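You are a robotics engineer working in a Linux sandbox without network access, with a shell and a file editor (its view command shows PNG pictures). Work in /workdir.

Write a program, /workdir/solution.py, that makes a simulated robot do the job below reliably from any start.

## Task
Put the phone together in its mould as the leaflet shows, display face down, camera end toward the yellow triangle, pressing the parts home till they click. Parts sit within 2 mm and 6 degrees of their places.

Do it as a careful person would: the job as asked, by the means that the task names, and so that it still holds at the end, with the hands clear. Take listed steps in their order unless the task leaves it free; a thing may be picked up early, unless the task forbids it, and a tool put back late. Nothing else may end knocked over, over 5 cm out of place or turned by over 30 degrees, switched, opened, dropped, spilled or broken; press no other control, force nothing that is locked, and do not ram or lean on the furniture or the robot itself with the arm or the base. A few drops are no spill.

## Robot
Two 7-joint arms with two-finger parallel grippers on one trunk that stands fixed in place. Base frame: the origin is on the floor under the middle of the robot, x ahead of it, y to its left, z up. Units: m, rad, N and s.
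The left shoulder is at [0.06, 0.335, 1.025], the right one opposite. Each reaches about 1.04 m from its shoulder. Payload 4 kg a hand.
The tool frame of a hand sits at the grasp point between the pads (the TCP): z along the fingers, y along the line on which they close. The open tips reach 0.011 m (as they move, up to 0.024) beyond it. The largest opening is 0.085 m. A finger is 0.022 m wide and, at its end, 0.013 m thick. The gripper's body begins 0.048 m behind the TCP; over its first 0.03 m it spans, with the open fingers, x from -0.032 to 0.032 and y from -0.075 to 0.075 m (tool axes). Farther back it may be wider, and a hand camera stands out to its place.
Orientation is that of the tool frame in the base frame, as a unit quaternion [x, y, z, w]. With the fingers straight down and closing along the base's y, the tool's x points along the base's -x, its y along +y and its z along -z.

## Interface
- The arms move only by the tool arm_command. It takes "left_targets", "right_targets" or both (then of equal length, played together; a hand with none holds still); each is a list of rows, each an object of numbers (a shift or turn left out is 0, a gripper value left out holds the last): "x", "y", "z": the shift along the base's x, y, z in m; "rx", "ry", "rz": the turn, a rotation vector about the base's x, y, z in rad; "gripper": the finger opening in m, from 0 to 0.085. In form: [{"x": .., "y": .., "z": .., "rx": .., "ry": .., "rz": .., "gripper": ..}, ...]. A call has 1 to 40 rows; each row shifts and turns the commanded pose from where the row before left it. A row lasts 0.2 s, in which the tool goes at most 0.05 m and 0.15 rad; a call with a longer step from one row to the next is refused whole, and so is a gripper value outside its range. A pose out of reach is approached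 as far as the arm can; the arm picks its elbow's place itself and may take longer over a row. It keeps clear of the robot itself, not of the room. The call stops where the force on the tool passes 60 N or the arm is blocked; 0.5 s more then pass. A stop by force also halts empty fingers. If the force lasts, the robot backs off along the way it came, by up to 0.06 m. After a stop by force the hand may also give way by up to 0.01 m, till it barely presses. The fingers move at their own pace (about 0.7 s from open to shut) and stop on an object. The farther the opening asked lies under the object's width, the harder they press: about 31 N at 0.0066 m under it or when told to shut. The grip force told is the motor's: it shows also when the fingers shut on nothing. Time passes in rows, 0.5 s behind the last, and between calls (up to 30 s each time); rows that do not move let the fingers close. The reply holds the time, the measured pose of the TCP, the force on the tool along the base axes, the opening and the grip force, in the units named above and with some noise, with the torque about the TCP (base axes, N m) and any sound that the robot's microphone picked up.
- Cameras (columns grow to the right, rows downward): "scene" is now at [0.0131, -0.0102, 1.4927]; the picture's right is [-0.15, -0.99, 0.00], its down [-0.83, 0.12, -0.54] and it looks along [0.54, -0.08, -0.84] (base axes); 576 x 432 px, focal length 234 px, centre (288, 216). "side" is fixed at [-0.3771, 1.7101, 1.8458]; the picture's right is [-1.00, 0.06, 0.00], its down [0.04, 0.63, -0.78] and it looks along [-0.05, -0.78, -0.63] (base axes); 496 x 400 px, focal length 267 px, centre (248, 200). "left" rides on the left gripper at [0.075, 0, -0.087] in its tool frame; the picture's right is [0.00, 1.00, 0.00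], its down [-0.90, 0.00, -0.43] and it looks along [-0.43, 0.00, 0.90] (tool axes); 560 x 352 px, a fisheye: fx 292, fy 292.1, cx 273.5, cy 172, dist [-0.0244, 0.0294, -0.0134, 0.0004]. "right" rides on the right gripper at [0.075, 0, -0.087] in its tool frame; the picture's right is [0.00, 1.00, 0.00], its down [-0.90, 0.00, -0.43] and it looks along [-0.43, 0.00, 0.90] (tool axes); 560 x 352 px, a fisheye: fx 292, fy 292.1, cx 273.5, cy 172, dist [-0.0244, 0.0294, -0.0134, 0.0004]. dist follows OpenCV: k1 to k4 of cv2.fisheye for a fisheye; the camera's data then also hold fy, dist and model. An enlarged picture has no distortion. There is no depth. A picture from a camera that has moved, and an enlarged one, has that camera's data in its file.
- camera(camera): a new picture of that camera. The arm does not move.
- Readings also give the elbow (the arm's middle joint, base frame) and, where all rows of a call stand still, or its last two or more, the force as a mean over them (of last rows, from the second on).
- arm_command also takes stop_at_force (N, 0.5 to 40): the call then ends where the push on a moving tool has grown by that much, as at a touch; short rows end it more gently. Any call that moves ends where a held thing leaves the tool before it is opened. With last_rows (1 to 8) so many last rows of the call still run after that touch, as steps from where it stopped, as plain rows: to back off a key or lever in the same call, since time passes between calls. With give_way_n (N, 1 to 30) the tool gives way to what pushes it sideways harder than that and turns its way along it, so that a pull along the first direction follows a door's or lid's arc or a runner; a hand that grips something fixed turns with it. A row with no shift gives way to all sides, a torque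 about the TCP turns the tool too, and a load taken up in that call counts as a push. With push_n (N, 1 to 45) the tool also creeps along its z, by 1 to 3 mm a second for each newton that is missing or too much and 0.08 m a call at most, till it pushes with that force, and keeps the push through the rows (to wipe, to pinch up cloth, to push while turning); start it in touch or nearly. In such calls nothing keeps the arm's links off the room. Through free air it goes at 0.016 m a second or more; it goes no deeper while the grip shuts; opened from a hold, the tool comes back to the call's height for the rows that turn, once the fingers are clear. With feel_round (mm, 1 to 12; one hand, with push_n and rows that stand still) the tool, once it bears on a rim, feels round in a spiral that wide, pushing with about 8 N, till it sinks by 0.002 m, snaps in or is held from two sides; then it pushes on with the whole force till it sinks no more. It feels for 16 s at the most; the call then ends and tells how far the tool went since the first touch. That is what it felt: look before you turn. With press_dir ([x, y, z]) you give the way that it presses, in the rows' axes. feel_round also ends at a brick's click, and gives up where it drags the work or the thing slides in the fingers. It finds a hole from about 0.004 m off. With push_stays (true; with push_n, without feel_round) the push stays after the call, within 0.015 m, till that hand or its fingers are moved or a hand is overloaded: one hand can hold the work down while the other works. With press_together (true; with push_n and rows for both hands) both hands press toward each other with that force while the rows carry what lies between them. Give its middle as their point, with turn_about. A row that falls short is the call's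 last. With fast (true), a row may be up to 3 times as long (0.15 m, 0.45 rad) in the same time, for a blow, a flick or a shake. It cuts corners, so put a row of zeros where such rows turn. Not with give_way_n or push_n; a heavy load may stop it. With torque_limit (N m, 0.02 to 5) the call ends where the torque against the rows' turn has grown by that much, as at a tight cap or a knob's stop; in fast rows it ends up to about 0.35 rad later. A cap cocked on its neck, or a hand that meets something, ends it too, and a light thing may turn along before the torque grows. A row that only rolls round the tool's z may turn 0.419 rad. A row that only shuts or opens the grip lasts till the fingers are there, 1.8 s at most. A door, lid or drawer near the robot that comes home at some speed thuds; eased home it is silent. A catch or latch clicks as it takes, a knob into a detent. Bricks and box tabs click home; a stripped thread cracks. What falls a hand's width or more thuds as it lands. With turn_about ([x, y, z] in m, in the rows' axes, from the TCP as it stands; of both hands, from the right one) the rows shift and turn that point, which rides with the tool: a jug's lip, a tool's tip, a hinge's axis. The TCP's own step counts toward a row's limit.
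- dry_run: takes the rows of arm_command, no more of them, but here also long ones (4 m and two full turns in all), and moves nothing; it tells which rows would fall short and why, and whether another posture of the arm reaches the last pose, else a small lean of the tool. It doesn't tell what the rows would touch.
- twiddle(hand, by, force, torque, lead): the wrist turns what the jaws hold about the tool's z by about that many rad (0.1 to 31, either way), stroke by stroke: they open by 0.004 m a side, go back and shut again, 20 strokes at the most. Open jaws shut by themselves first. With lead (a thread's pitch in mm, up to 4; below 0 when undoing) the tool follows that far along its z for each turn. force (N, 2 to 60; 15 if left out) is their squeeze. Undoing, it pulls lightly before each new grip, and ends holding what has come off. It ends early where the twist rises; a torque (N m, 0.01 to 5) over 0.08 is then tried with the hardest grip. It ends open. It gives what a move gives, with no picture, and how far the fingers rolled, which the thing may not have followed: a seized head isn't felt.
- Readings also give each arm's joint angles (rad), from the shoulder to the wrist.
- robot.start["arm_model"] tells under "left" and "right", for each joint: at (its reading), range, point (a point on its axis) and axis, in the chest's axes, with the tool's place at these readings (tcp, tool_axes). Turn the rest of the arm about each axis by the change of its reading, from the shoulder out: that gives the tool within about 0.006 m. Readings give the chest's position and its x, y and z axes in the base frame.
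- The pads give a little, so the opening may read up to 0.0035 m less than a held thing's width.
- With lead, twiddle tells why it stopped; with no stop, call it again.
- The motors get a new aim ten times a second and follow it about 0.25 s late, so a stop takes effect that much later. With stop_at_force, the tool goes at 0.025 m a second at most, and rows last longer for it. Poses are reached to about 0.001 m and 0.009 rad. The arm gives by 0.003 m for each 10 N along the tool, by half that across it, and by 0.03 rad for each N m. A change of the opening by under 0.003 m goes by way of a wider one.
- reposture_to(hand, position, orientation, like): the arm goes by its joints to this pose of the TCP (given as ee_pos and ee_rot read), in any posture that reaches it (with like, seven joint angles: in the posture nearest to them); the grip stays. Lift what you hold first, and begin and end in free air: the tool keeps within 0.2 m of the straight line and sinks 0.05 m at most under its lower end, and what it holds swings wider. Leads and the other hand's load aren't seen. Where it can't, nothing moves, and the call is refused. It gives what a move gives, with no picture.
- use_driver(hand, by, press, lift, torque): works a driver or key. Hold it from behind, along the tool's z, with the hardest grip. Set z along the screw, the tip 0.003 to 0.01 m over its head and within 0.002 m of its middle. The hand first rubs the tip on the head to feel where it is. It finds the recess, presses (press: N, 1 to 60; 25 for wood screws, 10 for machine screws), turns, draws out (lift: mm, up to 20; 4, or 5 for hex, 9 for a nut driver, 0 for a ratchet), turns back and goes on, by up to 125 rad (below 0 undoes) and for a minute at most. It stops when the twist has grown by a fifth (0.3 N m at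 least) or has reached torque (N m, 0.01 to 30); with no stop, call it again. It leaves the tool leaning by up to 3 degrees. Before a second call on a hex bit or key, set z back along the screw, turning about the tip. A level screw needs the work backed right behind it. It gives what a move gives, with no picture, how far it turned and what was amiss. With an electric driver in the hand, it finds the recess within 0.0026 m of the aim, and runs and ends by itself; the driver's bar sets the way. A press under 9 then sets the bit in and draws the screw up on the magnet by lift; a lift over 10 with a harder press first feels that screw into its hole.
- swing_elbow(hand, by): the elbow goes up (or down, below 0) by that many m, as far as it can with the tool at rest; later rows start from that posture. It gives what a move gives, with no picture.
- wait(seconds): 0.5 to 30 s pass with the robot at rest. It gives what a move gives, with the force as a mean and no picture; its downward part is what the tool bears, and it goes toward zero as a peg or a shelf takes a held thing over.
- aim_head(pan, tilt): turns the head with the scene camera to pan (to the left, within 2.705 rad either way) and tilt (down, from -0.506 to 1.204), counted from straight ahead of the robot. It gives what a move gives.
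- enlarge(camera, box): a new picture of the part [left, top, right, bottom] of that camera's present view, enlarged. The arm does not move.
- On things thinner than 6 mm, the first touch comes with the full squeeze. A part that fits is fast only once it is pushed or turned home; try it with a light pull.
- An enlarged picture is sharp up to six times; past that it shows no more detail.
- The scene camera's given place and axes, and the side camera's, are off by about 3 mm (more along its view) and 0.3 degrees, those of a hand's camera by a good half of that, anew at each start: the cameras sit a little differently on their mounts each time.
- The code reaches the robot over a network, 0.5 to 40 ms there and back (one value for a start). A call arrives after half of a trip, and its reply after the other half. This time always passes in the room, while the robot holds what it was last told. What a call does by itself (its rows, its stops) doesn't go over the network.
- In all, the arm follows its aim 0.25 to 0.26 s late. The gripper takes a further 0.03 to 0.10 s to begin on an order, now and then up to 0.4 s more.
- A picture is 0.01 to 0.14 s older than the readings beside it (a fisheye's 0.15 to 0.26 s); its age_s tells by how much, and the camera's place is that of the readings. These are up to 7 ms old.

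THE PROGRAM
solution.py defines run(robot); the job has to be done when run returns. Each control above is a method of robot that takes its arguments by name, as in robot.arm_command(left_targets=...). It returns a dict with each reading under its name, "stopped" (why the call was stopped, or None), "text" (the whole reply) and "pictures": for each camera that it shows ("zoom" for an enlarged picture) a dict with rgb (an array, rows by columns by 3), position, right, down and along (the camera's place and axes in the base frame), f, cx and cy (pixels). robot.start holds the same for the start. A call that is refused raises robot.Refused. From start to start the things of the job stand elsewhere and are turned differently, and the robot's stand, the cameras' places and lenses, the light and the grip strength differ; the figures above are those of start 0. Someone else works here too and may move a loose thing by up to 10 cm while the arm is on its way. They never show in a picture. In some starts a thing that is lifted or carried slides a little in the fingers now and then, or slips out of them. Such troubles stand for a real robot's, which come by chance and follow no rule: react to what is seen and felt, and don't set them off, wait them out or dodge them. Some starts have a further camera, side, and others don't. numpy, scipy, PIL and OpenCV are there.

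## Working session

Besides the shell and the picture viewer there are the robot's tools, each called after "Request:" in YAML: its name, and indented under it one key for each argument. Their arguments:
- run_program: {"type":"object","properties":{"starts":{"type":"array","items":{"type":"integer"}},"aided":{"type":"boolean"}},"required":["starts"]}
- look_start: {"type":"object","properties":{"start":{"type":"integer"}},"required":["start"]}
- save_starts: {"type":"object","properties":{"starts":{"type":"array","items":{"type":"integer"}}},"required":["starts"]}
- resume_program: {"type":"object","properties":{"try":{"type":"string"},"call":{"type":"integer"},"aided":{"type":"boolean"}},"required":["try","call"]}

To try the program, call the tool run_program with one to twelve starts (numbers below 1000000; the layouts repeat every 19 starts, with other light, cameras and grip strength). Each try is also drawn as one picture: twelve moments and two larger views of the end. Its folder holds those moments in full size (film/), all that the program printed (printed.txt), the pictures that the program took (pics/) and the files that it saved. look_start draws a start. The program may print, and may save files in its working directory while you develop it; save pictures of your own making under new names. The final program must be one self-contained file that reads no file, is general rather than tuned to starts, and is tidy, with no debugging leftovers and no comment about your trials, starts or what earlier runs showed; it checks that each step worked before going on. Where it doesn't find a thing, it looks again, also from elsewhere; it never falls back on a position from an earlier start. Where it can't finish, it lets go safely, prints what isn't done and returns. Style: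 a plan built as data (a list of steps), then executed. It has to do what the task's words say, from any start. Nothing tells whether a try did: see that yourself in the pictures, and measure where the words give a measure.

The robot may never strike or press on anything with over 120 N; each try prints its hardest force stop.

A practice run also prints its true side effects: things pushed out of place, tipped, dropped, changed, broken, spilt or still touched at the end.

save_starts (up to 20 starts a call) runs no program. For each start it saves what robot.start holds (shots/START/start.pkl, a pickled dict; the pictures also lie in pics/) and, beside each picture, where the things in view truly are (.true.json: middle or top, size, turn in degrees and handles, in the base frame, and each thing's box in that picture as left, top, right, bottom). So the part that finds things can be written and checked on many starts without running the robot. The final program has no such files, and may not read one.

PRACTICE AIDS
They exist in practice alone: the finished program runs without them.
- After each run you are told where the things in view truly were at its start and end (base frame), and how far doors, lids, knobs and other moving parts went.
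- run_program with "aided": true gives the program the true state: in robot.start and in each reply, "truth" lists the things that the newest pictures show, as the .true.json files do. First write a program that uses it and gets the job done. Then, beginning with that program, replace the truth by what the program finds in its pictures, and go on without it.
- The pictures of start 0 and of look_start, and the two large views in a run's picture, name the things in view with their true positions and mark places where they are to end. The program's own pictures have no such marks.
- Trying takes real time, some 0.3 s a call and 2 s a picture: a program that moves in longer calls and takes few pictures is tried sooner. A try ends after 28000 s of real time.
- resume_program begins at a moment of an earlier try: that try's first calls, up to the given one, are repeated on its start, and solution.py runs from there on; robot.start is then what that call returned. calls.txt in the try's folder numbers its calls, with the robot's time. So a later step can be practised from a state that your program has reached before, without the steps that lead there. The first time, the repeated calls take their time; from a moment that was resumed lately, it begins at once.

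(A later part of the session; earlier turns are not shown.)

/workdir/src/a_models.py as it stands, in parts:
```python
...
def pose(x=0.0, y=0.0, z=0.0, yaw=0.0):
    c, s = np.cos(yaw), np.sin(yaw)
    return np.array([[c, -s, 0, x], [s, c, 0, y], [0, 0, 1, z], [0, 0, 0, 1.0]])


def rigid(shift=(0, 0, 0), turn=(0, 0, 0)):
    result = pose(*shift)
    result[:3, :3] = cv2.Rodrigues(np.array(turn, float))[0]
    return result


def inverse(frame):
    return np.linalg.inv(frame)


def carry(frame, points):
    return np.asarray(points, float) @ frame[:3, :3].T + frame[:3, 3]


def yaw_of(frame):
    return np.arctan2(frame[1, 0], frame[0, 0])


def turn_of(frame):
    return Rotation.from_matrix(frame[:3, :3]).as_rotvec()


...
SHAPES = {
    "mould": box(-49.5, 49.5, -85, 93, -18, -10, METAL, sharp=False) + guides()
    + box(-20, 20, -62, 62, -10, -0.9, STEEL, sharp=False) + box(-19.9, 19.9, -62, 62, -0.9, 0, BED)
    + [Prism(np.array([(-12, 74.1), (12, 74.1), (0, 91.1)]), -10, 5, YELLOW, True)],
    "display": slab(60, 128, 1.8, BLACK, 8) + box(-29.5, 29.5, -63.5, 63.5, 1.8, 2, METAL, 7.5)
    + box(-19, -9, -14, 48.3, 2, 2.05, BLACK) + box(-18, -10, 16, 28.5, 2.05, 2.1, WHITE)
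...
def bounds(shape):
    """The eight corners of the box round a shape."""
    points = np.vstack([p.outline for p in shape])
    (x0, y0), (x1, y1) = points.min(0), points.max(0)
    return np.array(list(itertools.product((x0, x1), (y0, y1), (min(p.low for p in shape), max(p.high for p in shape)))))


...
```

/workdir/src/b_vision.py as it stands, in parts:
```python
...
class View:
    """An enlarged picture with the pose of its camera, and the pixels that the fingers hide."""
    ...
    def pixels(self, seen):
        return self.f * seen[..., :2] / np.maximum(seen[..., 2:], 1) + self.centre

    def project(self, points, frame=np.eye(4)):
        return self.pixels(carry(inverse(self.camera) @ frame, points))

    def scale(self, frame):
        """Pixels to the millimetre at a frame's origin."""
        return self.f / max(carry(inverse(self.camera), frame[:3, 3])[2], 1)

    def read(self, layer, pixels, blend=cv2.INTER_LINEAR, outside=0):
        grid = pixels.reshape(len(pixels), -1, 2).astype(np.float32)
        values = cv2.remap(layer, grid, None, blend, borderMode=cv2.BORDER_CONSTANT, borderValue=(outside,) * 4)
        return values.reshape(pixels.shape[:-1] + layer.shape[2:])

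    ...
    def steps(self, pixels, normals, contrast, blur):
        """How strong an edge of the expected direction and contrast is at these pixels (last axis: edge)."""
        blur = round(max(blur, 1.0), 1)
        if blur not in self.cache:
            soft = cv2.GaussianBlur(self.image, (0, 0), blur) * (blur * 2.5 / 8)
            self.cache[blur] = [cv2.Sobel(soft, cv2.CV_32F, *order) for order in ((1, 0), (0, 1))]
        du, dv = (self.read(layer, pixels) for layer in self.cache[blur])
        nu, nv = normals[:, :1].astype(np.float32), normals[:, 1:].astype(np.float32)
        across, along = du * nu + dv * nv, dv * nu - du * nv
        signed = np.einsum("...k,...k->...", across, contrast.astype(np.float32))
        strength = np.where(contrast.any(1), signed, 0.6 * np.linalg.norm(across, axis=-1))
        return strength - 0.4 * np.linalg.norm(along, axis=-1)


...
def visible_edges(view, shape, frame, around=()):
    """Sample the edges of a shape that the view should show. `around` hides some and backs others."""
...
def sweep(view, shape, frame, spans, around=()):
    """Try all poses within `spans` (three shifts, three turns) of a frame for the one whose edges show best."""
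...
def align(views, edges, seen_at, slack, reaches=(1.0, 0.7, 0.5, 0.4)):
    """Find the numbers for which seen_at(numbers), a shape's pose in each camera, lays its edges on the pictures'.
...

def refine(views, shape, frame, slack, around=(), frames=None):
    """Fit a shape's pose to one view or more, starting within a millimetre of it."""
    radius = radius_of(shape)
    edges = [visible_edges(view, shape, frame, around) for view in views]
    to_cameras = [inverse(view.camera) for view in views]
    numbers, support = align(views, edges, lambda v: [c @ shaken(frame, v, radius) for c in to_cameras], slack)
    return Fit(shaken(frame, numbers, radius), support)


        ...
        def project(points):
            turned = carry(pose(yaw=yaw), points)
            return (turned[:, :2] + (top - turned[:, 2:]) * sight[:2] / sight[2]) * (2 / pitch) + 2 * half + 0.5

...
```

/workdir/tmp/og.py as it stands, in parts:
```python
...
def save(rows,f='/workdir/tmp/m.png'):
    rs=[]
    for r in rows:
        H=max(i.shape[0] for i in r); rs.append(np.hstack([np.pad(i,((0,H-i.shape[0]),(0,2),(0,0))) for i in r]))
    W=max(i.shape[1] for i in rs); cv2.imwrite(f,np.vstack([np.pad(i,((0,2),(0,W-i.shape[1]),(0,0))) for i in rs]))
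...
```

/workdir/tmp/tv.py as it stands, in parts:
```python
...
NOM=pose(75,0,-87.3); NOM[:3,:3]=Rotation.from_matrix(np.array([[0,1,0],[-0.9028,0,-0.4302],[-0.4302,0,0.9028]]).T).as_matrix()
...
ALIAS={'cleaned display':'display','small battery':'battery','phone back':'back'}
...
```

```bash
cd /workdir && cat tmp/tv.py lib0.py exp1.py
```

```text
import sys,pickle,json,time
exec(open('/workdir/src/a_models.py').read()+open('/workdir/src/b_vision.py').read())
np.set_printoptions(precision=2,suppress=True,linewidth=200)
NOM=pose(75,0,-87.3); NOM[:3,:3]=Rotation.from_matrix(np.array([[0,1,0],[-0.9028,0,-0.4302],[-0.4302,0,0.9028]]).T).as_matrix()
MNT={'left':np.array([-1.67,0.6,-0.91,-2.06,-1.8,-1.92]),'right':np.array([-0.42,2.49,0.8,-2.15,6.06,-0.7])}
def mk(c):
    T=pose(*np.array(c['ee'][0])*1000); T[:3,:3]=Rotation.from_quat(c['ee'][1]).as_matrix()
    m=MNT[c['hand']]
    v=View(c,T@pose(*m[:3])@NOM@rigid(turn=m[3:]/1000),T); v.rgb=c['rgb']; return v
def overlay(v,shape,frame,around=(),crop=True,size=330):
    im=np.ascontiguousarray(v.rgb[:,:,::-1]).copy(); e=visible_edges(v,shape,frame,around)
    im[v.hidden>0]=im[v.hidden>0]*0.7+(0,0,60)
    if len(e.points):
        seen=inverse(v.camera)@frame; px,n=edge_pixels(v,e,seen); f,nn,tr=match_edges(v,e,seen,0.4)
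    else: px=f=nn=tr=np.zeros((0,2))
    b=v.project(bounds(shape),frame); c=(b.max(0)+b.min(0))/2; h=(b.max(0)-b.min(0)).max()*0.6 if crop else 280
    if not crop: c=np.array([280,280.])
    k=size/2/h; A=np.array([[-k,0,size/2+k*c[0]],[0,-k,size/2+k*c[1]]]); im=cv2.warpAffine(im,A,(size,size),flags=cv2.INTER_CUBIC)
    for p,q,n_,t,cc in zip(px,f,nn,tr,e.contrast):
        ok=abs((p-q)@n_)<0.3 and t>0.15; u=A@[*p,1]
        cv2.circle(im,(int(u[0]*16),int(u[1]*16)),10,((0,255,0) if cc.any() else (255,255,0)) if ok else (0,0,255),-1,cv2.LINE_AA,4)
    return im
def grid(ims,n,f='/workdir/tmp/m.png'):
    ims=list(ims)
    while len(ims)%n: ims.append(ims[0]*0)
    cv2.imwrite(f,np.vstack([np.hstack(ims[i:i+n]) for i in range(0,len(ims),n)]))
ALIAS={'cleaned display':'display','small battery':'battery','phone back':'back'}
if __name__=='__main__':
    S=pickle.load(open('runs/008_start0/save.pkl','rb'))
    ims=[]
    for t in json.load(open('/workdir/shots/0/pics/000_scene.true.json'))['things']:
        n=t['name']; sh=SHAPES[ALIAS.get(n,n)]; T0=pose(t['centre'][0]*1000,t['centre'][1]*1000,753,np.radians(t['yaw'])); out=[];V=[]
        t0=time.time()
        for k in 'abc':
            v=mk(S[n+'_'+k]); V.append(v)
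            s,T=candidates(v,sh,T0[:3,3]+[4,-3,0],12,yaw_range(sh,-np.pi/2,0.3))[0]
            T=sweep(v,sh,T,(1.6,1.6,0,0,0,1.4)); F=refine([v],sh,T,(2,2,0,0,0,2)); d=inverse(T0)@F.pose
            out.append(f'{s:.2f} {F.support:.2f} ({d[0,3]:5.2f},{d[1,3]:5.2f},{np.degrees(yaw_of(d)):4.1f})')
            if k=='b': ims.append(overlay(v,sh,F.pose))
        F=refine(V,sh,F.pose,(2,2,2,0,0,2))
        print(f'{n:16s}',' | '.join(out),f'| z {F.pose[2,3]-753:.2f} {F.support:.2f} {time.time()-t0:.1f}s')
    grid(ims,6)
import numpy as np, cv2, pickle, time
from scipy.spatial.transform import Rotation as Rot
DOWN = Rot.from_quat([0,1,0,0])
class X:
    def __init__(s, robot):
        s.r=robot; s.last=robot.start
    def pose(s,h):
        return np.array(s.last[h+'_ee_pos']), Rot.from_quat(s.last[h+'_ee_rot'])
    def rows(s,h,p,R=None,g=None,step=0.045):
        p0,R0=s.pose(h)
        d=np.array(p)-p0
        rv=(R*R0.inv()).as_rotvec() if R is not None else np.zeros(3)
        n=max(1,int(np.ceil(np.linalg.norm(d)/step)),int(np.ceil(np.linalg.norm(rv)/0.14)))
        row=dict(zip(('x','y','z','rx','ry','rz'),map(float,np.r_[d,rv]/n)))
        if g is not None: row['gripper']=g
        return [dict(row) for _ in range(n)]
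    def go(s,h,p,R=None,g=None,step=0.045,**k):
        s.last=s.r.arm_command(**{h+'_targets':s.rows(h,p,R,g,step)},**k)
        return s.last
    def show(s,h,tag=''):
        l=s.last
        print(tag,l['time_s'],l[h+'_ee_pos'],l[h+'_ee_rot'],'F',l[h+'_ft_force'],'T',l[h+'_torque'],'w',l[h+'_grip_width'],l[h+'_finger_force'],l['stopped'],[x for x in l['text'].split('\n') if 'sound' in x.lower() or 'click' in x.lower()])
def yaw(a,tilt=0):
    return Rot.from_rotvec([0,0,a])*Rot.from_rotvec([0,-tilt,0])*DOWN
def project(c,P):
    P=np.atleast_2d(P)-c['position']
    q=np.stack([P@c['right'],P@c['down'],P@c['along']],1)
    if c.get('model')=='fisheye':
        r=np.hypot(q[:,0],q[:,1]); th=np.arctan2(r,q[:,2]); k=c['dist']
        d=th*(1+k[0]*th**2+k[1]*th**4+k[2]*th**6+k[3]*th**8)/np.maximum(r,1e-12)
        return np.stack([c['f']*d*q[:,0]+c['cx'],c['fy']*d*q[:,1]+c['cy']],1)
    return np.stack([c['f']*q[:,0]/q[:,2]+c['cx'],c['f']*q[:,1]/q[:,2]+c['cy']],1)
def ray(c,u,v):
    d=np.array(c['along'])+(u-c['cx'])/c['f']*np.array(c['right'])+(v-c['cy'])/c['f']*np.array(c['down'])
    return d
def hit(c,u,v,z):
    d=ray(c,u,v); p=np.array(c['position']); return p+d*(z-p[2])/d[2]
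SAVE={}
def reach(w): return 0.0244-0.0562+np.sqrt(0.0562**2-(w/2-0.006)**2)
def row(d,g=None):
    r=dict(zip(('x','y','z','rx','ry','rz'),map(float,d)))
    if g is not None: r['gripper']=g
    return r
def err(x,h,p,R):
    q,Q=x.pose(h); return np.r_[(q-p),(Q*R.inv()).as_rotvec()]
def settle(x,h,p,R,tol=(0.3,0.3,0.3),n=12):
    for i in range(n):
        e=err(x,h,p,R)
        if np.all(np.abs(e[:3])*1000<=np.array(tol)*(1+0.05*i)) and np.abs(e[3:]).max()<0.009: break
        x.last=x.r.arm_command(**{h+'_targets':[row(-e*0.6)]})
    return i
def cmd(x,h,rows,**k):
    x.last=x.r.arm_command(**{h+'_targets':rows},**k); return x.last
STD=('time_s','left_','right_','chest','head','left joints','right joints')
def log(x,h,tag):
    l=x.last; p,R=x.pose(h); w=l[h+'_grip_width']
    q=Rot.from_rotvec([0,0,np.pi/2]).apply(p-MO)*1000
    print(f'  {tag}: m=({q[0]:.1f},{q[1]:.1f}) tip={q[2]-reach(w)*1000:.1f} w={w*1000:.1f} gf={l[h+"_finger_force"]} F={l[h+"_ft_force"]}',[t[:70] for t in l['text'].split('\n') if not t.startswith(STD)])
def snap(x,h,name,half=70):
    z=x.r.enlarge(camera=h,box=[274-half,200-half,274+half,200+half])['pictures']['zoom']
    z['ee']=(x.last[h+'_ee_pos'],x.last[h+'_ee_rot']); z['hand']=h; z['w']=x.last[h+'_grip_width']; SAVE[name]=z
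    pickle.dump(SAVE,open('save.pkl','wb'))
MO=np.array([0.505,-0.0151,0.758])
def mould(x,y,z): return MO+np.array([y,-x,z])/1000
# name: hand, pos, width, axis, tip height over foot, pad offset, seat
P={'display':('left',(0.4378,0.1742),60,'x',-3,0,(0,0,0)),
 'frame':('left',(0.439,0.084),60,'x',-0.3,0,(0,0,2)),
 'selfie':('right',(0.469,-0.222),10,'x',2.0,0,(14.5,56,3)),
 'earpiece':('right',(0.4208,-0.2232),10,'y',2.0,-3,(0,56,3)),
 'board':('left',(0.5479,0.1755),54,'x',-0.3,0,(0,36.75,3)),
}
def do(x,n):
    h,pos,W,ax,tip,off,seat=P[n]; s=1 if h=='left' else -1
    print(n)
    o='right' if h=='left' else 'left'
    if abs(x.pose(o)[0][1])<0.3:
        x.go(o,x.pose(o)[0]+[0,0,0.06]); x.go(o,[0.42,-s*0.36,0.98],yaw(0))
    a=0 if ax=='x' else s*np.pi/2
    d=np.array([off,0,0] if ax=='x' else [0,-off,0])/1000
    R=yaw(a+np.radians(1)); w=(W-2)/1000
    p=np.array([*pos,0.753+tip/1000+reach(w)])+d
    x.go(h,p+[0,0,0.04],R,g=(W+10)/1000); x.go(h,p+[0,0,0.006],R,step=0.015); x.go(h,p,R)
    print('  settle',settle(x,h,p,R,(0.4,0.4,0.2))); pg=x.pose(h)[0]
    cmd(x,h,[row([0]*6,max(0,(W-7)/1000))]); log(x,h,'gripped')
    d=d+(pg-p)*([1,0,0] if ax=='x' else [0,1,0])
    x.go(h,x.pose(h)[0]+[0,0,0.03],step=0.01); log(x,h,'lifted'); snap(x,h,n+'_held',100 if W>40 else 46)
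    R=yaw(a); p=mould(*seat)+d+[0,0,tip/1000+reach(w)]
    x.go(h,p+[0,0,0.025],R); x.go(h,p+[0,0,0.008],R,step=0.01); x.go(h,p+[0,0,0.004],R)
    print('  settle',settle(x,h,p+[0,0,0.004],R,(0.25,0.25,0.6))); log(x,h,'over')
    cmd(x,h,[row([0,0,-0.0005,0,0,0])]*16,stop_at_force=3); log(x,h,'touch'); snap(x,h,n+'_touch',100 if W>40 else 46)
    for i in range(8):
        cmd(x,h,[row([0,0,-0.0007,0,0,0]),row([0]*6),row([0]*6)]); log(x,h,'push')
        if 'click' in x.last['text'] or x.last[h+'_ft_force'][2]>18: break
    x.last=x.r.arm_command(**{h+'_targets':[row([0,0,x.last[h+'_ft_force'][2]*0.0003,0,0,0])]}); log(x,h,'eased')
    cmd(x,h,[row([0]*6,(W+3)/1000)]); log(x,h,'open')
    x.go(h,x.pose(h)[0]+[0,0,0.03],step=0.01); log(x,h,'up'); snap(x,h,n+'_after',100 if W>40 else 46)
    print('  ',[(t['name'],t['centre'],t['yaw'],t['tilt'],t['foot_top_z']) for t in x.r.camera(camera=h)['truth'] if n in t['name'] and abs(t['centre'][1]+0.015)<0.04])
def run(robot):
    x=X(robot)
    x.go('right',[0.40,-0.33,1.10],yaw(0))
    x.last=robot.reposture_to(hand='right',position=[0.40,-0.33,1.10],orientation=[0,1,0,0],like=[-0.417,0.574,-1.037,1.564,0.508,1.297,2.45])
    for n in P: do(x,n)
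```

```bash
cd /workdir && sed -i 's/blur = round(max(blur, 1.0), 1)/blur = round(max(float(blur), 1.0), 1)/; s/def refine(views, shape, frame, slack, around=(), frames=None)/def refine(views, shape, frame, slack, around=())/' src/b_vision.py && python3 tmp/tv.py
```

```text
cleaned display  0.72 0.79 ( 0.15, 0.04,-0.2) | 0.87 0.75 (-0.26,-0.10,-0.2) | 0.60 0.85 (-0.45,-0.40,-0.2) | z 0.23 0.66 3.0s
earpiece         0.89 0.91 ( 0.16,-0.30, 0.2) | 0.89 0.96 ( 0.27,-0.24, 0.9) | 0.91 1.00 (-0.24, 0.06, 0.3) | z -0.44 0.91 0.9s
selfie camera    0.85 0.96 (-0.07,-0.25, 0.3) | 0.88 0.99 ( 0.10,-0.11, 0.5) | 0.89 0.98 (-0.31,-0.08, 0.6) | z -0.20 0.97 0.8s
vibration motor  0.80 0.92 ( 0.07,-0.27,-10.2) | 0.84 0.94 (-0.01,-0.15,-29.2) | 0.85 0.94 (-0.23,-0.44,-12.4) | z -0.02 0.90 0.7s
middle frame     0.77 0.84 ( 0.18,-0.18,-0.2) | 0.92 0.73 (-0.04, 0.14,-0.3) | 0.80 0.58 (-0.29, 0.17,-0.2) | z 0.42 0.71 4.0s
main board       0.61 0.92 (-0.57,-0.15, 0.0) | 0.79 0.83 (-0.47, 0.06,-0.0) | 0.58 0.81 (-0.59,-0.31, 0.1) | z 0.27 0.84 1.8s
board cover      0.75 1.00 (-0.65, 0.16,-0.4) | 0.84 0.99 (-0.65, 0.31,-0.3) | 0.75 0.96 (-0.60,-0.21,-0.2) | z 0.11 0.89 0.9s
small battery    0.90 1.00 (-0.43,-0.06,-0.2) | 0.75 0.76 (-0.60, 0.38,-0.2) | 0.83 0.81 ( 0.04,-0.06,-0.2) | z 0.24 0.87 1.5s
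link cable       0.70 0.94 (-0.59, 0.01,-0.4) | 0.81 0.97 (-0.52, 0.32,-0.2) | 0.68 0.85 (-0.62,-0.28,-0.1) | z 0.19 0.89 1.3s
phone back       0.38 0.03 (13.79, 5.00,15.7) | 0.66 0.70 (-0.03,-0.68, 0.3) | 0.63 0.87 (-0.01,-0.52, 0.3) | z -0.44 0.80 2.6s
charging board   0.57 0.86 ( 0.37,-0.69,-0.1) | 0.67 0.92 ( 0.38,-0.68, 0.2) | 0.73 0.90 ( 0.40,-0.78, 0.0) | z 0.03 0.89 0.9s
main camera      0.74 0.94 ( 0.72,-0.16, 0.5) | 0.72 0.97 ( 0.52,-0.72, 0.6) | 0.74 0.97 ( 0.23, 0.12, 0.4) | z -0.72 0.96 0.8s
wide camera      0.75 0.98 ( 0.52,-0.14,-0.2) | 0.77 0.99 ( 0.78, 0.07, 0.5) | 0.79 0.96 ( 0.02, 0.23, 1.0) | z -0.47 0.91 0.8s
loudspeaker      0.83 0.89 ( 0.14,-0.66, 0.3) | 0.82 0.98 ( 0.00,-0.35, 0.4) | 0.85 0.93 ( 0.42,-0.75, 0.4) | z 0.44 0.91 0.8s
port cover       0.85 0.97 (-0.09,-0.33, 0.4) | 0.76 0.98 ( 0.08,-0.15, 0.5) | 0.82 0.98 (-0.14,-0.16, 0.3) | z -0.02 0.97 0.8s
lens cover       0.89 0.88 ( 0.14,-0.08, 0.3) | 0.82 0.89 ( 0.21, 0.14, 0.5) | 0.61 0.95 ( 0.03, 0.06, 0.3) | z -0.03 0.90 1.1s
```

View /workdir/tmp/m.png

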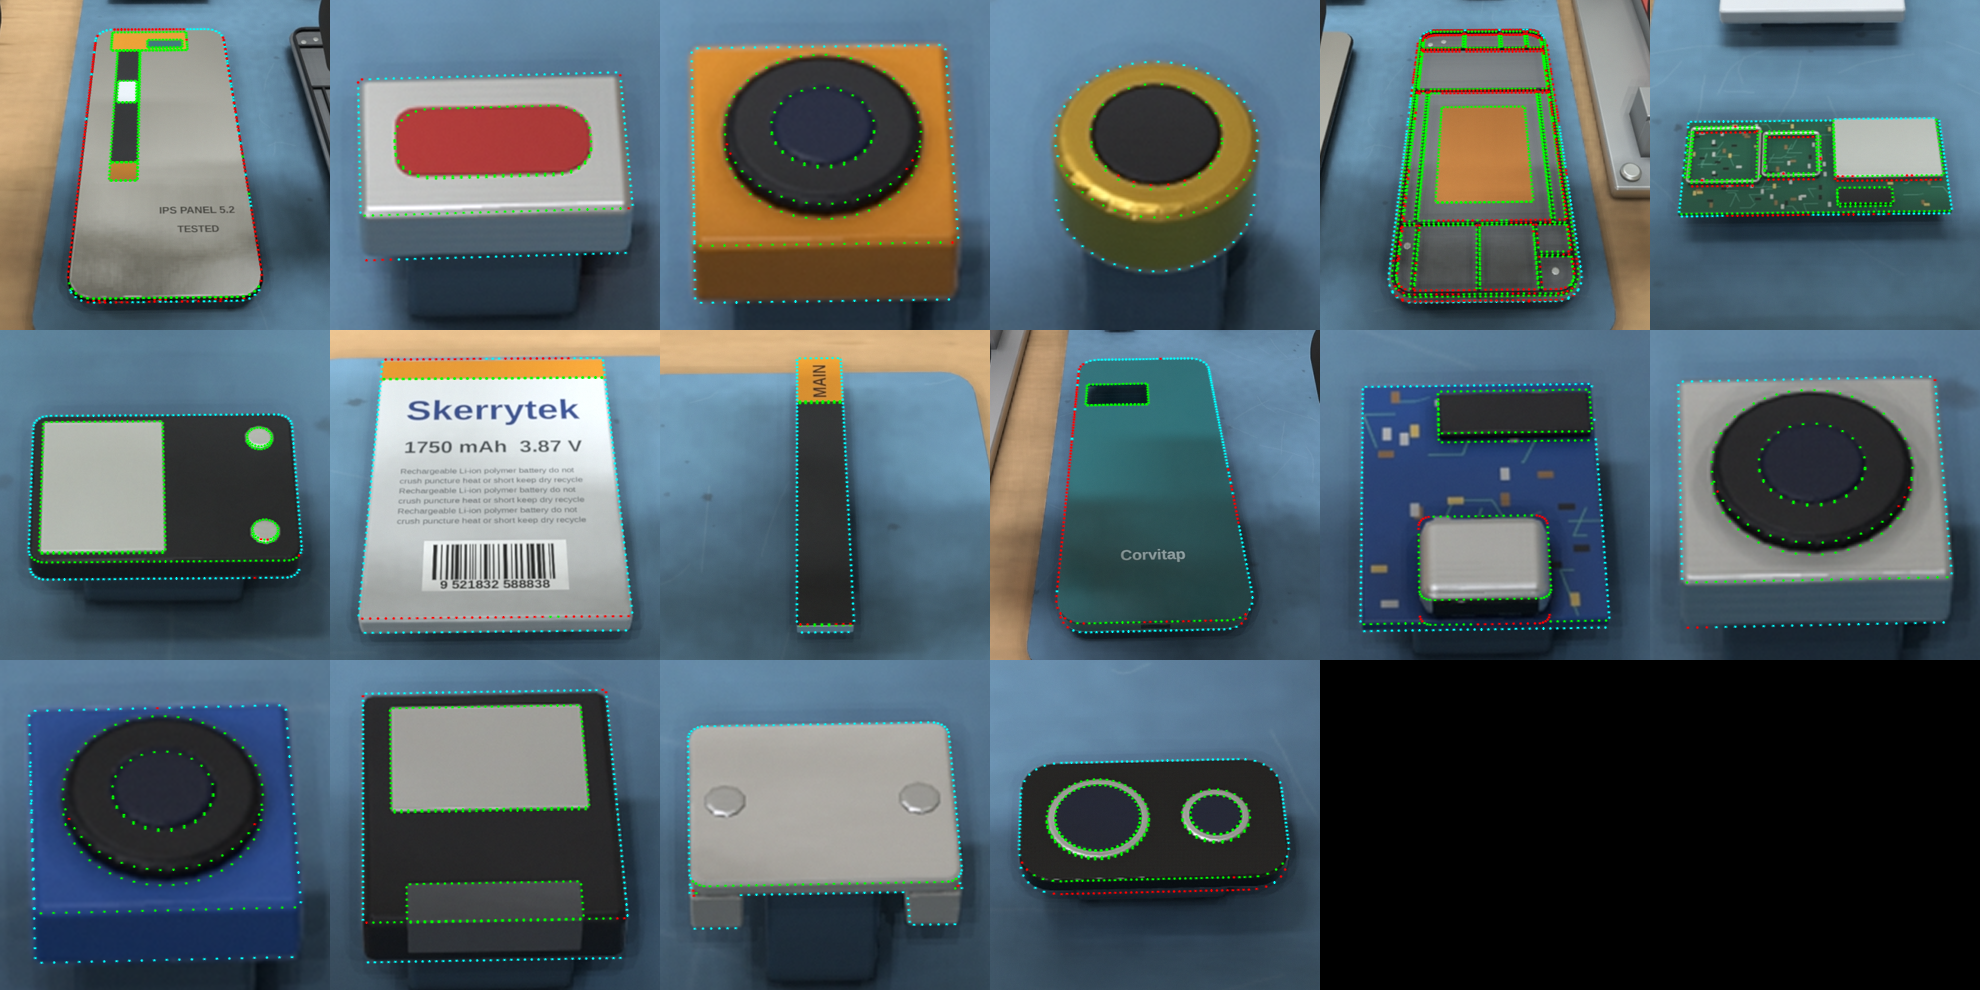

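```bash
cd /workdir && cat > tmp/t1.py <<'E'
exec(open('/workdir/tmp/tv.py').read().split("if __name__")[0])
np.set_printoptions(precision=5)
S=pickle.load(open('runs/008_start0/save.pkl','rb'))
c=S['main camera_a']; print({k:v for k,v in c.items() if k!='rgb'})
np.set_printoptions(precision=2)
for n in list(S):
    c=S[n]
    if 'ee' not in c or n.startswith('fing'): continue
    T=pose(*np.array(c['ee'][0])*1000); T[:3,:3]=Rotation.from_quat(c['ee'][1]).as_matrix()
    C=pose(*np.array(c['position'])*1000); C[:3,:3]=np.array([c['right'],c['down'],c['along']]).T
    P=T@NOM
    if n.startswith('mould') or 'camera' in n or 'board' in n: print(f'{n:20s}',c['hand'],C[:3,3]-P[:3,3],Rotation.from_matrix(C[:3,:3]@P[:3,:3].T).as_rotvec()*1000,Rotation.from_matrix(P[:3,:3].T@C[:3,:3]).as_rotvec()*1000)
for t in json.load(open('/workdir/shots/0/pics/000_scene.true.json'))['things'][:3]: print(t)
E
python3 tmp/t1.py
```

```text
{'position': array([ 0.5601, -0.1757,  0.9194]), 'right': array([0.0035, 1.    , 0.0084]), 'down': array([ 0.9894, -0.0046,  0.145 ]), 'along': array([ 0.145 ,  0.0077, -0.9894]), 'f': 1745.7, 'cx': 276.7, 'cy': 279.8, 'age_s': 0.199, 'ee': ([0.6071, -0.1749, 0.8139], [0.001, 0.989, 0.003, -0.149]), 'hand': 'right', 'w': 0.0854}
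mould_left_0         left [1.1 0.  0.1] [ 1.29  0.63 -0.86] [0.63 0.79 1.34]
mould_left_1         left [ 1.04 -0.3   0.44] [ 1.73  1.43 -0.17] [1.43 1.66 0.52]
mould_left_2         left [ 1.31  0.05 -0.29] [1.68 1.25 0.06] [1.25 1.22 1.16]
mould_left_3         left [ 1.12 -0.24  0.05] [ 1.17  0.08 -0.28] [0.08 0.8  0.89]
mould_left_4         left [ 1.61 -0.39  0.11] [ 1.36  0.95 -0.37] [-0.31  1.32  1.03]
mould_left_5         left [ 1.65 -0.76  0.04] [2.12 0.99 0.08] [-2.12  0.93  0.35]
mould_left_6         left [ 1.37 -0.69  0.09] [2.67 1.24 0.48] [-2.68  1.21  0.54]
mould_left_7         left [ 1.51 -0.46  0.33] [0.21 1.67 0.47] [-0.2   1.5   0.87]
mould_left_8         left [ 1.74 -0.18  0.09] [ 1.43  2.31 -1.48] [-2.67 -0.18  1.55]
mould_left_9         left [ 1.79 -0.51  0.1 ] [ 1.7   0.72 -0.18] [-0.95 -1.5  -0.52]
mould_left_10        left [ 1.36 -0.64  0.36] [1.3  0.22 0.48] [-1.28  0.43 -0.36]
mould_left_11        left [ 1.36 -0.31 -0.07] [ 1.03  0.77 -0.92] [ 1.16 -0.08  1.07]
main board_a         left [ 1.25 -0.69  0.08] [ 2.05 -0.4   0.72] [-0.41  2.13 -0.42]
board cover_a        left [ 1.27 -0.36  0.26] [1.25 1.03 0.45] [ 1.03  1.3  -0.25]
main board_b         left [ 1.27 -0.2   0.01] [ 0.93  0.9  -1.29] [ 0.9  -0.12  1.59]
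board cover_b        left [ 1.17 -0.4   0.11] [ 0.76  0.9  -1.12] [ 0.9  -0.14  1.35]
main board_c         left [ 1.31 -0.8   0.19] [ 2.2   0.55 -0.88] [-2.2  -0.14  1.02]
board cover_c        left [ 1.41 -0.5  -0.01] [ 1.93  0.85 -0.6 ] [-1.93  0.27  1.01]
mould_right_0        right [-0.8  -0.15  0.1 ] [ 1.09  0.14 -0.64] [0.13 0.71 1.05]
mould_right_1        right [-0.55 -0.55  0.25] [ 1.94  1.88 -0.92] [1.88 1.72 1.29]
mould_right_2        right [-0.72 -0.71 -0.02] [ 1.83  0.3  -0.23] [0.31 1.11 1.47]
mould_right_3        right [-0.79 -0.17 -0.15] [ 2.31  1.15 -1.74] [1.14 0.91 2.75]
mould_right_4        right [-0.81 -0.57 -0.02] [ 1.95  0.81 -1.01] [1.97 0.26 1.25]
mould_right_5        right [-0.46 -0.48 -0.01] [ 1.76 -0.36 -1.02] [ 1.76 -0.1   1.08]
mould_right_6        right [-0.74 -0.24  0.17] [0.95 1.87 0.33] [ 0.95 -1.08 -1.57]
mould_right_7        right [-0.44 -0.2   0.21] [ 1.8   1.21 -1.37] [ 1.81 -1.82  0.08]
mould_right_8        right [-0.77 -0.38  0.3 ] [ 1.1   0.55 -0.25] [ 0.34 -1.18 -0.28]
mould_right_9        right [-0.53 -0.23  0.02] [ 0.47  1.41 -1.19] [-1.32 -1.11  0.8 ]
mould_right_10       right [-0.87 -0.41  0.05] [1.99 0.15 0.19] [ 2.    0.04 -0.18]
mould_right_11       right [-0.61 -0.86  0.31] [1.55 0.68 0.77] [-0.15  1.83  0.32]
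selfie camera_a      right [-0.94 -0.51 -0.03] [ 0.99  0.87 -1.43] [0.88 0.77 1.55]
charging board_a     right [-0.95 -0.67  0.18] [ 2.49 -0.19 -0.3 ] [-0.2   2.42  0.66]
main camera_a        right [-1.05 -0.34 -0.02] [ 2.71  0.1  -0.6 ] [0.11 2.59 0.98]
wide camera_a        right [-0.62 -0.54  0.35] [1.92 0.53 0.8 ] [ 0.54  2.02 -0.5 ]
selfie camera_b      right [-1.04 -0.49  0.27] [ 1.91  0.89 -0.24] [0.87 1.31 1.42]
charging board_b     right [-1.   -0.65  0.2 ] [ 2.23  0.04 -0.55] [0.04 1.35 1.85]
main camera_b        right [-0.9  -0.45 -0.  ] [ 2.48  0.68 -0.64] [0.68 1.48 2.09]
wide camera_b        right [-0.69 -0.24  0.04] [ 2.83  0.48 -1.08] [0.47 1.48 2.65]
selfie camera_c      right [-0.61 -0.31  0.31] [ 1.8   0.88 -0.59] [ 1.8  -1.05 -0.12]
charging board_c     right [-0.36 -0.51  0.26] [ 1.71  2.26 -0.28] [ 1.72 -1.91 -1.24]
main camera_c        right [-0.56 -0.31  0.16] [ 2.    2.55 -0.44] [ 2.   -2.24 -1.3 ]
wide camera_c        right [-0.92 -0.12  0.23] [-0.47  0.04 -0.05] [-0.47 -0.07  0.01]
{'name': 'cleaned display', 'centre': [0.438, 0.174, 0.754], 'size': [0.06, 0.128, 0.002], 'yaw': -89.0, 'tilt': 0, 'foot_top_z': [0.753, 0.755], 'box': [211, 220, 228, 253]}
{'name': 'earpiece', 'centre': [0.421, -0.223, 0.755], 'size': [0.015, 0.01, 0.004], 'yaw': -89.0, 'tilt': 0, 'foot_top_z': [0.753, 0.757]}
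{'name': 'selfie camera', 'centre': [0.469, -0.222, 0.755], 'size': [0.01, 0.01, 0.005], 'yaw': -89.0, 'tilt': 0, 'foot_top_z': [0.753, 0.758]}
```

```bash
cd /workdir && cat body.py; cat tmp/ba.py; head -30 runs/008_start0/calls.txt
```

```text
CAMP=np.array([0.075,0,-0.087])
SAVE={}
def view(x,h,P,dist,az,el,half,name,g=None):
    R=yaw(az,el-0.445)
    ax=R.apply([-0.43,0,0.903])
    C=np.array(P)-ax*dist
    x.go(h,C-R.apply(CAMP),R,g=g)
    x.last=x.r.wait(seconds=0.5)
    r=x.r.enlarge(camera=h,box=[274-half,172-half,274+half,172+half])
    z=r['pictures']['zoom']; z['ee']=(x.last[h+'_ee_pos'],x.last[h+'_ee_rot']); z['hand']=h; z['w']=x.last[h+'_grip_width']
    SAVE[name]=z
    print(name,np.round((x.pose(h)[0]-C+R.apply(CAMP))*1000,1),x.last[h+'_joint angles'])
def run(robot):
    x=X(robot)
    T={t['name']:np.array(t['centre']) for t in robot.start['truth']}
    x.go('right',[0.40,-0.33,1.10],yaw(0))
    x.last=robot.reposture_to(hand='right',position=[0.40,-0.33,1.10],orientation=[0,1,0,0],like=[-0.417,0.574,-1.037,1.564,0.508,1.297,2.45])
    print(x.last['text'])
    M=np.array([0.502,-0.014,0.758])
    for h,s in(('left',1),('right',-1)):
        k=0
        for az,el,dx,d in [(0,0.445,0,0.22),(0,0.2,0.04,0.18),(0,0.8,0.04,0.18),(0,0.6,-0.05,0.18),(0.8*s,0.445,0,0.22),(1.57*s,0.445,0,0.22),(1.57*s,0.8,0.05,0.18),(1.57*s,0.8,-0.05,0.18),(2.4*s,0.445,0,0.22),(3.0*s,0.445,0,0.22),(1.5*s,0.3,0,0.22),(-0.5*s,0.6,0,0.22)]:
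            view(x,h,M+[dx,0,0],d,az,el,110 if d>0.2 else 85,f'mould_{h}_{k}'); k+=1
        for w in (0.085,0.06,0.025,0.01,0):
            x.go(h,[0.5,0.03*s,0.85],yaw(0),g=w)
            x.last=x.r.wait(seconds=1)
            z=robot.enlarge(camera=h,box=[274-125,50,274+125,300] if w>0.03 else [274-60,90,274+60,210])['pictures']['zoom']
            z['ee']=(x.last[h+'_ee_pos'],x.last[h+'_ee_rot']); z['hand']=h; z['w']=x.last[h+'_grip_width']
            SAVE[f'fing_{h}_{w}']=z
        x.go(h,[0.5,0.03*s,0.88],yaw(0),g=0.085)
        for az,el,tag in ((0,0.15,'a'),(0,0.7,'b'),(1.57*s,0.7,'c')):
            for n,p in T.items():
                if (p[1]>0)!=(s>0): continue
                big=n in('cleaned display','middle frame','phone back')
                mid=n in('small battery','link cable','main board')
                half=118 if big else 72 if mid else 46
                view(x,h,p,0.18 if big or mid else 0.165,az,el,half,n+'_'+tag)
                if n=='middle frame':
                    view(x,h,p+[0.04,0,0],0.165,az,el,64,n+'_top_'+tag)
                    view(x,h,p-[0.04,0,0],0.165,az,el,64,n+'_bot_'+tag)
        x.go(h,[0.45,0.42*s,1.05],yaw(0))
    pickle.dump(SAVE,open('save.pkl','wb'))
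import sys; sys.path.insert(0,'/workdir')
from lib0 import *
from scipy.optimize import least_squares
from scipy.ndimage import map_coordinates, gaussian_filter1d
np.set_printoptions(precision=2,suppress=True,linewidth=200)
S=pickle.load(open(sys.argv[1] if len(sys.argv)>1 else 'runs/008_start0/save.pkl','rb'))
def axes(c):
    A=np.stack([c['right'],c['down'],c['along']],1); return Rot.from_matrix(A).as_matrix()
MOUNT=Rot.from_matrix(np.array([[0,1,0],[-0.9028,0,-0.4302],[-0.4302,0,0.9028]]).T)
def campose(c,hyp,m):
    if hyp=='cam': p,A=c['position'],axes(c)
    else:
        R=Rot.from_quat(c['ee'][1]); p=np.array(c['ee'][0])+R.apply([0.075,0,-0.0873]); A=(R*MOUNT).as_matrix()
        if hyp=='mix': A=axes(c)
    return p+A@MOUNT.inv().apply(m[:3])/1000, A@Rot.from_rotvec(m[3:6]/1000).as_matrix()
def proj(c,p,A,P):
    q=(P-p)@A; return c['f']*q[:,:2]/q[:,2:]+[c['cx'],c['cy']]
def model(g):
    W,L,th,tw,t0,t1,tz=g
    P=[];N=[];K=[]
    def poly(V,z,k,n):
        for a,b in zip(V,np.roll(V,-1,0)):
            d=(b-a)/np.linalg.norm(b-a)
            for t in np.linspace(0.1,0.9,n):
                P.append([*(a+t*(b-a)),z]); N.append([d[1],-d[0],0]); K.append(k)
    poly(np.array([[-W,-L],[W,-L],[W,L],[-W,L]])/2,0,0,14)
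    poly(np.array([[-tw/2,t0],[tw/2,t0],[0,t1]]),tz,1,6)
    return np.array(P),np.array(N),np.array(K)
def world(P,pose):
    R=Rot.from_rotvec([0,0,pose[3]/1000]); return R.apply(P)/1000+pose[:3]/1000
def pts(g,pose,p):
    P,N,K=model(g); Nw=Rot.from_rotvec([0,0,pose[3]/1000]).apply(N); Pw=world(P,pose)
    near=np.einsum('ij,ij->i',Nw,p-Pw)>0
    Pw[(K==0)&near,2]-=g[2]/1000
    return Pw,Nw,K,near
def measure(c,p,A,g,pose,rad):
    Pw,Nw,K,near=pts(g,pose,p)
    uv=proj(c,p,A,Pw); T=proj(c,p,A,Pw+np.cross([0,0,1],Nw)*1e-4)-uv; T/=np.linalg.norm(T,axis=1)[:,None]
    n=np.stack([T[:,1],-T[:,0]],1); n*=np.sign(np.einsum('ij,ij->i',n,proj(c,p,A,Pw+Nw*1e-4)-uv))[:,None]
    im=c['rgb'].astype(float)
    F=[(im[...,0]-im[...,1]), im[...,0]+im[...,1]-2*im[...,2]]
    s=np.arange(-rad-3,rad+3.01,0.25); out=np.zeros((len(uv),2)); ok=np.zeros(len(uv),bool)
    for i in range(len(uv)):
        G=uv[i]+s[:,None,None]*n[i]+np.arange(-3,4)[None,:,None]*T[i]
        if G.min()<0 or G.max()>559: continue
        pr=map_coordinates(F[K[i]],[G[...,1],G[...,0]],order=1).mean(1)
        d=-gaussian_filter1d(pr,3,order=1)*4; d[np.abs(s)>rad]=0; j=d.argmax()
        if d[j]>6 and abs(s[j])<rad-0.3 and not (K[i]==1 and near[i]): ok[i]=True; out[i]=uv[i]+s[j]*n[i]
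    return out,n,ok
if __name__=='__main__':
  for hyp in ('cam','ee','mix'):
    for h in ('left','right'):
        V=[c for n,c in S.items() if n.startswith('mould_'+h)]
        x=np.r_[502,-14,758,-1571,np.zeros(6),42,126,1,24,76,92,8]
        for rad in (18,10,5,3,3):
            Ms=[measure(c,*campose(c,hyp,x[4:10]),x[10:],x[:4],rad) for c in V]
            def f(x,split=False):
                r=[]
                for c,(o,n,ok) in zip(V,Ms):
                    p,A=campose(c,hyp,x[4:10]); uv=proj(c,p,A,pts(x[10:],x[:4],p)[0])
                    r.append(np.einsum('ij,ij->i',uv-o,n)[ok]*np.linalg.norm(p-x[:3]/1000)*1000/c['f'])
                return r if split else np.concatenate(r)
            s=least_squares(f,x,loss='soft_l1',f_scale=0.15); x=s.x
        print(hyp,h,'pose',x[:4],'mount',x[4:10],'geo',x[10:]); print('   rms mm',np.array([np.median(np.abs(r))*1.48 for r in f(x,True)]),len(s.fun))
1 1.4 s arm_command
2 18.9 s reposture_to
3 20.6 s arm_command
4 21.6 s wait
5 21.6 s enlarge
6 22.8 s arm_command
7 23.8 s wait
8 23.8 s enlarge
9 25.5 s arm_command
10 26.5 s wait
11 26.6 s enlarge
12 27.7 s arm_command
13 28.7 s wait
14 28.7 s enlarge
15 30.4 s arm_command
16 31.5 s wait
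17 31.5 s enlarge
18 33.2 s arm_command
19 34.3 s wait
20 34.3 s enlarge
21 35.5 s arm_command
22 36.5 s wait
23 36.5 s enlarge
24 37.7 s arm_command
25 38.7 s wait
26 38.7 s enlarge
27 40.6 s arm_command
28 41.7 s wait
29 41.7 s enlarge
30 43.2 s arm_command
```

```bash
cd /workdir && cat > tmp/t2.py <<'E'
exec(open('/workdir/tmp/tv.py').read().split("if __name__")[0])
S=pickle.load(open('runs/008_start0/save.pkl','rb'))
def given(c):
    return Rotation.from_matrix(np.array([c['right'],c['down'],c['along']]).T@NOM[:3,:3].T)
BIAS={h:Rotation.from_rotvec(np.mean([(given(c)*Rotation.from_quat(c['ee'][1]).inv()).as_rotvec() for c in S.values() if c['hand']==h],0)) for h in ('left','right')}
def tool(c,mode):
    T=pose(*np.array(c['ee'][0])*1000)
    T[:3,:3]=(Rotation.from_quat(c['ee'][1]) if mode=='quat' else BIAS[c['hand']].inv()*given(c) if mode=='bias' else given(c)).as_matrix()
    return T
def mkv(c,mode,mount):
    T=tool(c,mode); v=View(c,T@mount,T); v.rgb=c['rgb']; return v
def calib(cs,mode,M0):
    mount=NOM.copy(); M=M0.copy(); sh=SHAPES['mould']
    V=[mkv(c,mode,mount) for c in cs]
    # coarse: each view on its own
    F=[sweep(v,sh,M,(5,5,0,0,0,1.4)) for v in V]
    F=[refine([v],sh,f,(2,2,2,0,0,2)) for v,f in zip(V,F)]
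    pts=bounds(sh)*0.6
    from scipy.optimize import least_squares
    def res(x):
        m=mount@rigid(x[:3],x[3:6]/150); Mx=M@pose(*x[6:9],x[9]/100)
        return np.concatenate([(v.pixels(carry(inverse(v.tool@m)@Mx,pts))-v.project(pts,f.pose)).ravel()/v.scale(M) for v,f in zip(V,F)]+[x[:6]*0.2])
    x=least_squares(res,np.zeros(10)).x
    mount=mount@rigid(x[:3],x[3:6]/150); M=M@pose(*x[6:9],x[9]/100)
    for it in range(2):
        V=[mkv(c,mode,mount) for c in cs]
        E=[visible_edges(v,sh,M) for v in V]
        x,s=align(V,E,lambda x:[inverse(v.camera@rigid(x[:3],x[3:6]/150))@M@pose(*x[6:9],x[9]/100) for v in V],[2,2,2,1,1,1,5,5,5,5])
        mount=mount@rigid(x[:3],x[3:6]/150); M=M@pose(*x[6:9],x[9]/100)
    V=[mkv(c,mode,mount) for c in cs]
    each=np.array([(inverse(M)@refine([v],sh,M,(2,2,0,0,0,2)).pose)[:2,3] for v in V])
    return mount,M,s,each
if __name__=='__main__':
  MN={}
  for mode in ('quat','bias','given'):
    for h in ('left','right'):
      for sub in (range(12),(0,2,5,7,9),(0,5,9),(0,2,5)):
        mount,M,s,each=calib([S[f'mould_{h}_{k}'] for k in sub],mode,pose(503,-14,758,-np.pi/2))
        d=inverse(NOM)@mount
        if len(sub)==12: MN[mode,h]=mount
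        print(mode,h,len(sub),'M',M[:3,3],np.round(np.degrees(yaw_of(M)),2),'mount',d[:3,3],turn_of(d)*1000,'s %.2f'%s,'rms',each.std(0))
  for mode in ('quat','bias'):
    D=[];Z=[]
    for t in json.load(open('/workdir/shots/0/pics/000_scene.true.json'))['things']:
        n=t['name']; sh=SHAPES[ALIAS.get(n,n)]; T0=pose(t['centre'][0]*1000,t['centre'][1]*1000,753,np.radians(t['yaw']))
        V=[mkv(S[n+'_'+k],mode,MN[mode,S[n+'_'+k]['hand']]) for k in 'abc']
        d=np.array([(inverse(T0)@refine([v],sh,T0,(2,2,0,0,0,2)).pose)[:2,3] for v in V]); F=refine(V,sh,T0,(2,2,2,0,0,2))
        D.append(d-d.mean(0)); Z.append(F.pose[2,3]-753)
    D=np.array(D); print(mode,D.mean(0).ravel(),D.std(0).ravel(),np.array(Z))
E
time python3 tmp/t2.py
```

```text
quat left 12 M [505.01 -15.26 757.77] -90.0 mount [0.51 1.27 0.73] [-4.76 -1.88 -1.85] s 0.84 rms [0.13 0.17]
quat left 5 M [504.93 -15.12 759.32] -89.9 mount [ 0.94  3.69 -1.26] [ 2.88 -2.79 -4.38] s 0.86 rms [0.05 0.1 ]
quat left 3 M [504.91 -15.08 755.13] -89.79 mount [0.63 2.45 2.26] [ 5.28 -1.35 -5.74] s 0.85 rms [0.04 0.09]
quat left 3 M [504.87 -15.46 758.3 ] -90.05 mount [0.17 1.89 0.04] [-2.11 -1.03 -0.88] s 0.91 rms [0. 0.]
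quat right 12 M [504.9  -15.1  757.76] -89.97 mount [2.3  0.27 1.21] [-2.38  7.2  -0.78] s 0.86 rms [0.07 0.15]
quat right 5 M [504.81 -15.17 757.96] -89.92 mount [2.04 0.33 0.94] [-2.7   8.45 -0.9 ] s 0.86 rms [0.01 0.1 ]
quat right 3 M [504.8  -15.16 759.06] -89.61 mount [ 1.95  0.77 -0.12] [-2.8   8.94 -6.47] s 0.86 rms [0.01 0.02]
quat right 3 M [504.75 -15.16 758.66] -89.83 mount [2.31 0.58 0.25] [-2.81  7.26 -2.95] s 0.89 rms [0.   0.01]
bias left 12 M [504.98 -15.29 757.87] -89.96 mount [0.38 1.42 0.56] [-4.07 -1.32 -2.36] s 0.84 rms [0.15 0.13]
bias left 5 M [504.95 -15.13 758.7 ] -89.88 mount [ 0.68  3.04 -0.52] [ 1.43 -1.53 -4.44] s 0.84 rms [0.04 0.15]
bias left 3 M [504.94 -15.08 755.86] -89.66 mount [0.44 2.51 1.71] [ 4.34 -0.37 -7.88] s 0.85 rms [0.03 0.12]
bias left 3 M [504.81 -15.48 758.02] -90.04 mount [0.05 1.7  0.27] [-2.04 -0.38 -1.  ] s 0.91 rms [0. 0.]
bias right 12 M [504.88 -15.13 758.05] -89.97 mount [2.29 0.7  0.87] [-1.01  7.01 -1.05] s 0.87 rms [0.07 0.12]
bias right 5 M [504.82 -15.22 757.72] -89.84 mount [2.18 0.47 1.12] [-1.53  7.72 -3.14] s 0.83 rms [0.03 0.17]
bias right 3 M [504.82 -15.22 757.63] -89.67 mount [2.51 0.79 1.02] [ 0.03  6.31 -6.55] s 0.83 rms [0.03 0.04]
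bias right 3 M [504.88 -15.18 758.62] -89.69 mount [2.39 0.68 0.33] [-2.38  7.1  -6.13] s 0.88 rms [0.   0.01]
given left 12 M [504.87 -15.12 757.77] -89.94 mount [0.58 1.34 0.66] [-4.27 -2.13 -3.36] s 0.85 rms [0.14 0.14]
given left 5 M [504.84 -14.96 758.49] -89.91 mount [ 0.91  2.79 -0.31] [ 0.77 -2.54 -4.88] s 0.84 rms [0.04 0.15]
given left 3 M [504.83 -14.9  756.11] -89.64 mount [0.54 2.38 1.54] [ 3.34 -0.74 -9.  ] s 0.84 rms [0.03 0.12]
given left 3 M [504.7  -15.29 757.97] -90.07 mount [0.27 1.55 0.29] [-2.67 -1.24 -1.32] s 0.90 rms [0. 0.]
given right 12 M [504.81 -14.95 758.04] -89.98 mount [2.38 0.57 0.85] [-1.66  6.69 -1.2 ] s 0.87 rms [0.06 0.12]
given right 5 M [504.74 -15.04 757.92] -89.93 mount [2.18 0.46 0.9 ] [-2.06  7.72 -1.72] s 0.85 rms [0.03 0.13]
given right 3 M [504.74 -15.03 757.58] -89.7 mount [2.38 0.68 1.03] [-0.43  6.94 -6.16] s 0.83 rms [0.03 0.04]
given right 3 M [504.79 -15.   758.61] -89.78 mount [2.44 0.54 0.3 ] [-3.08  6.88 -4.76] s 0.89 rms [0.   0.01]
quat [-0.01 -0.04 -0.04  0.16  0.05 -0.12] [0.12 0.11 0.14 0.16 0.2  0.16] [ 0.11 -0.03  0.21  0.33  0.17  0.09 -0.03 -0.45  0.08 -0.11  0.47 -0.33 -0.    0.78  0.34  0.34]
bias [-0.07  0.02 -0.07  0.22  0.15 -0.24] [0.14 0.12 0.13 0.16 0.24 0.2 ] [ 0.04  0.42  0.47  0.57  0.31  0.11  0.07 -0.57  0.09  0.24  0.8   0.05  0.38  1.08  0.56  0.62]
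real	0m42.554s
user	0m37.890s
sys	0m6.371s
```

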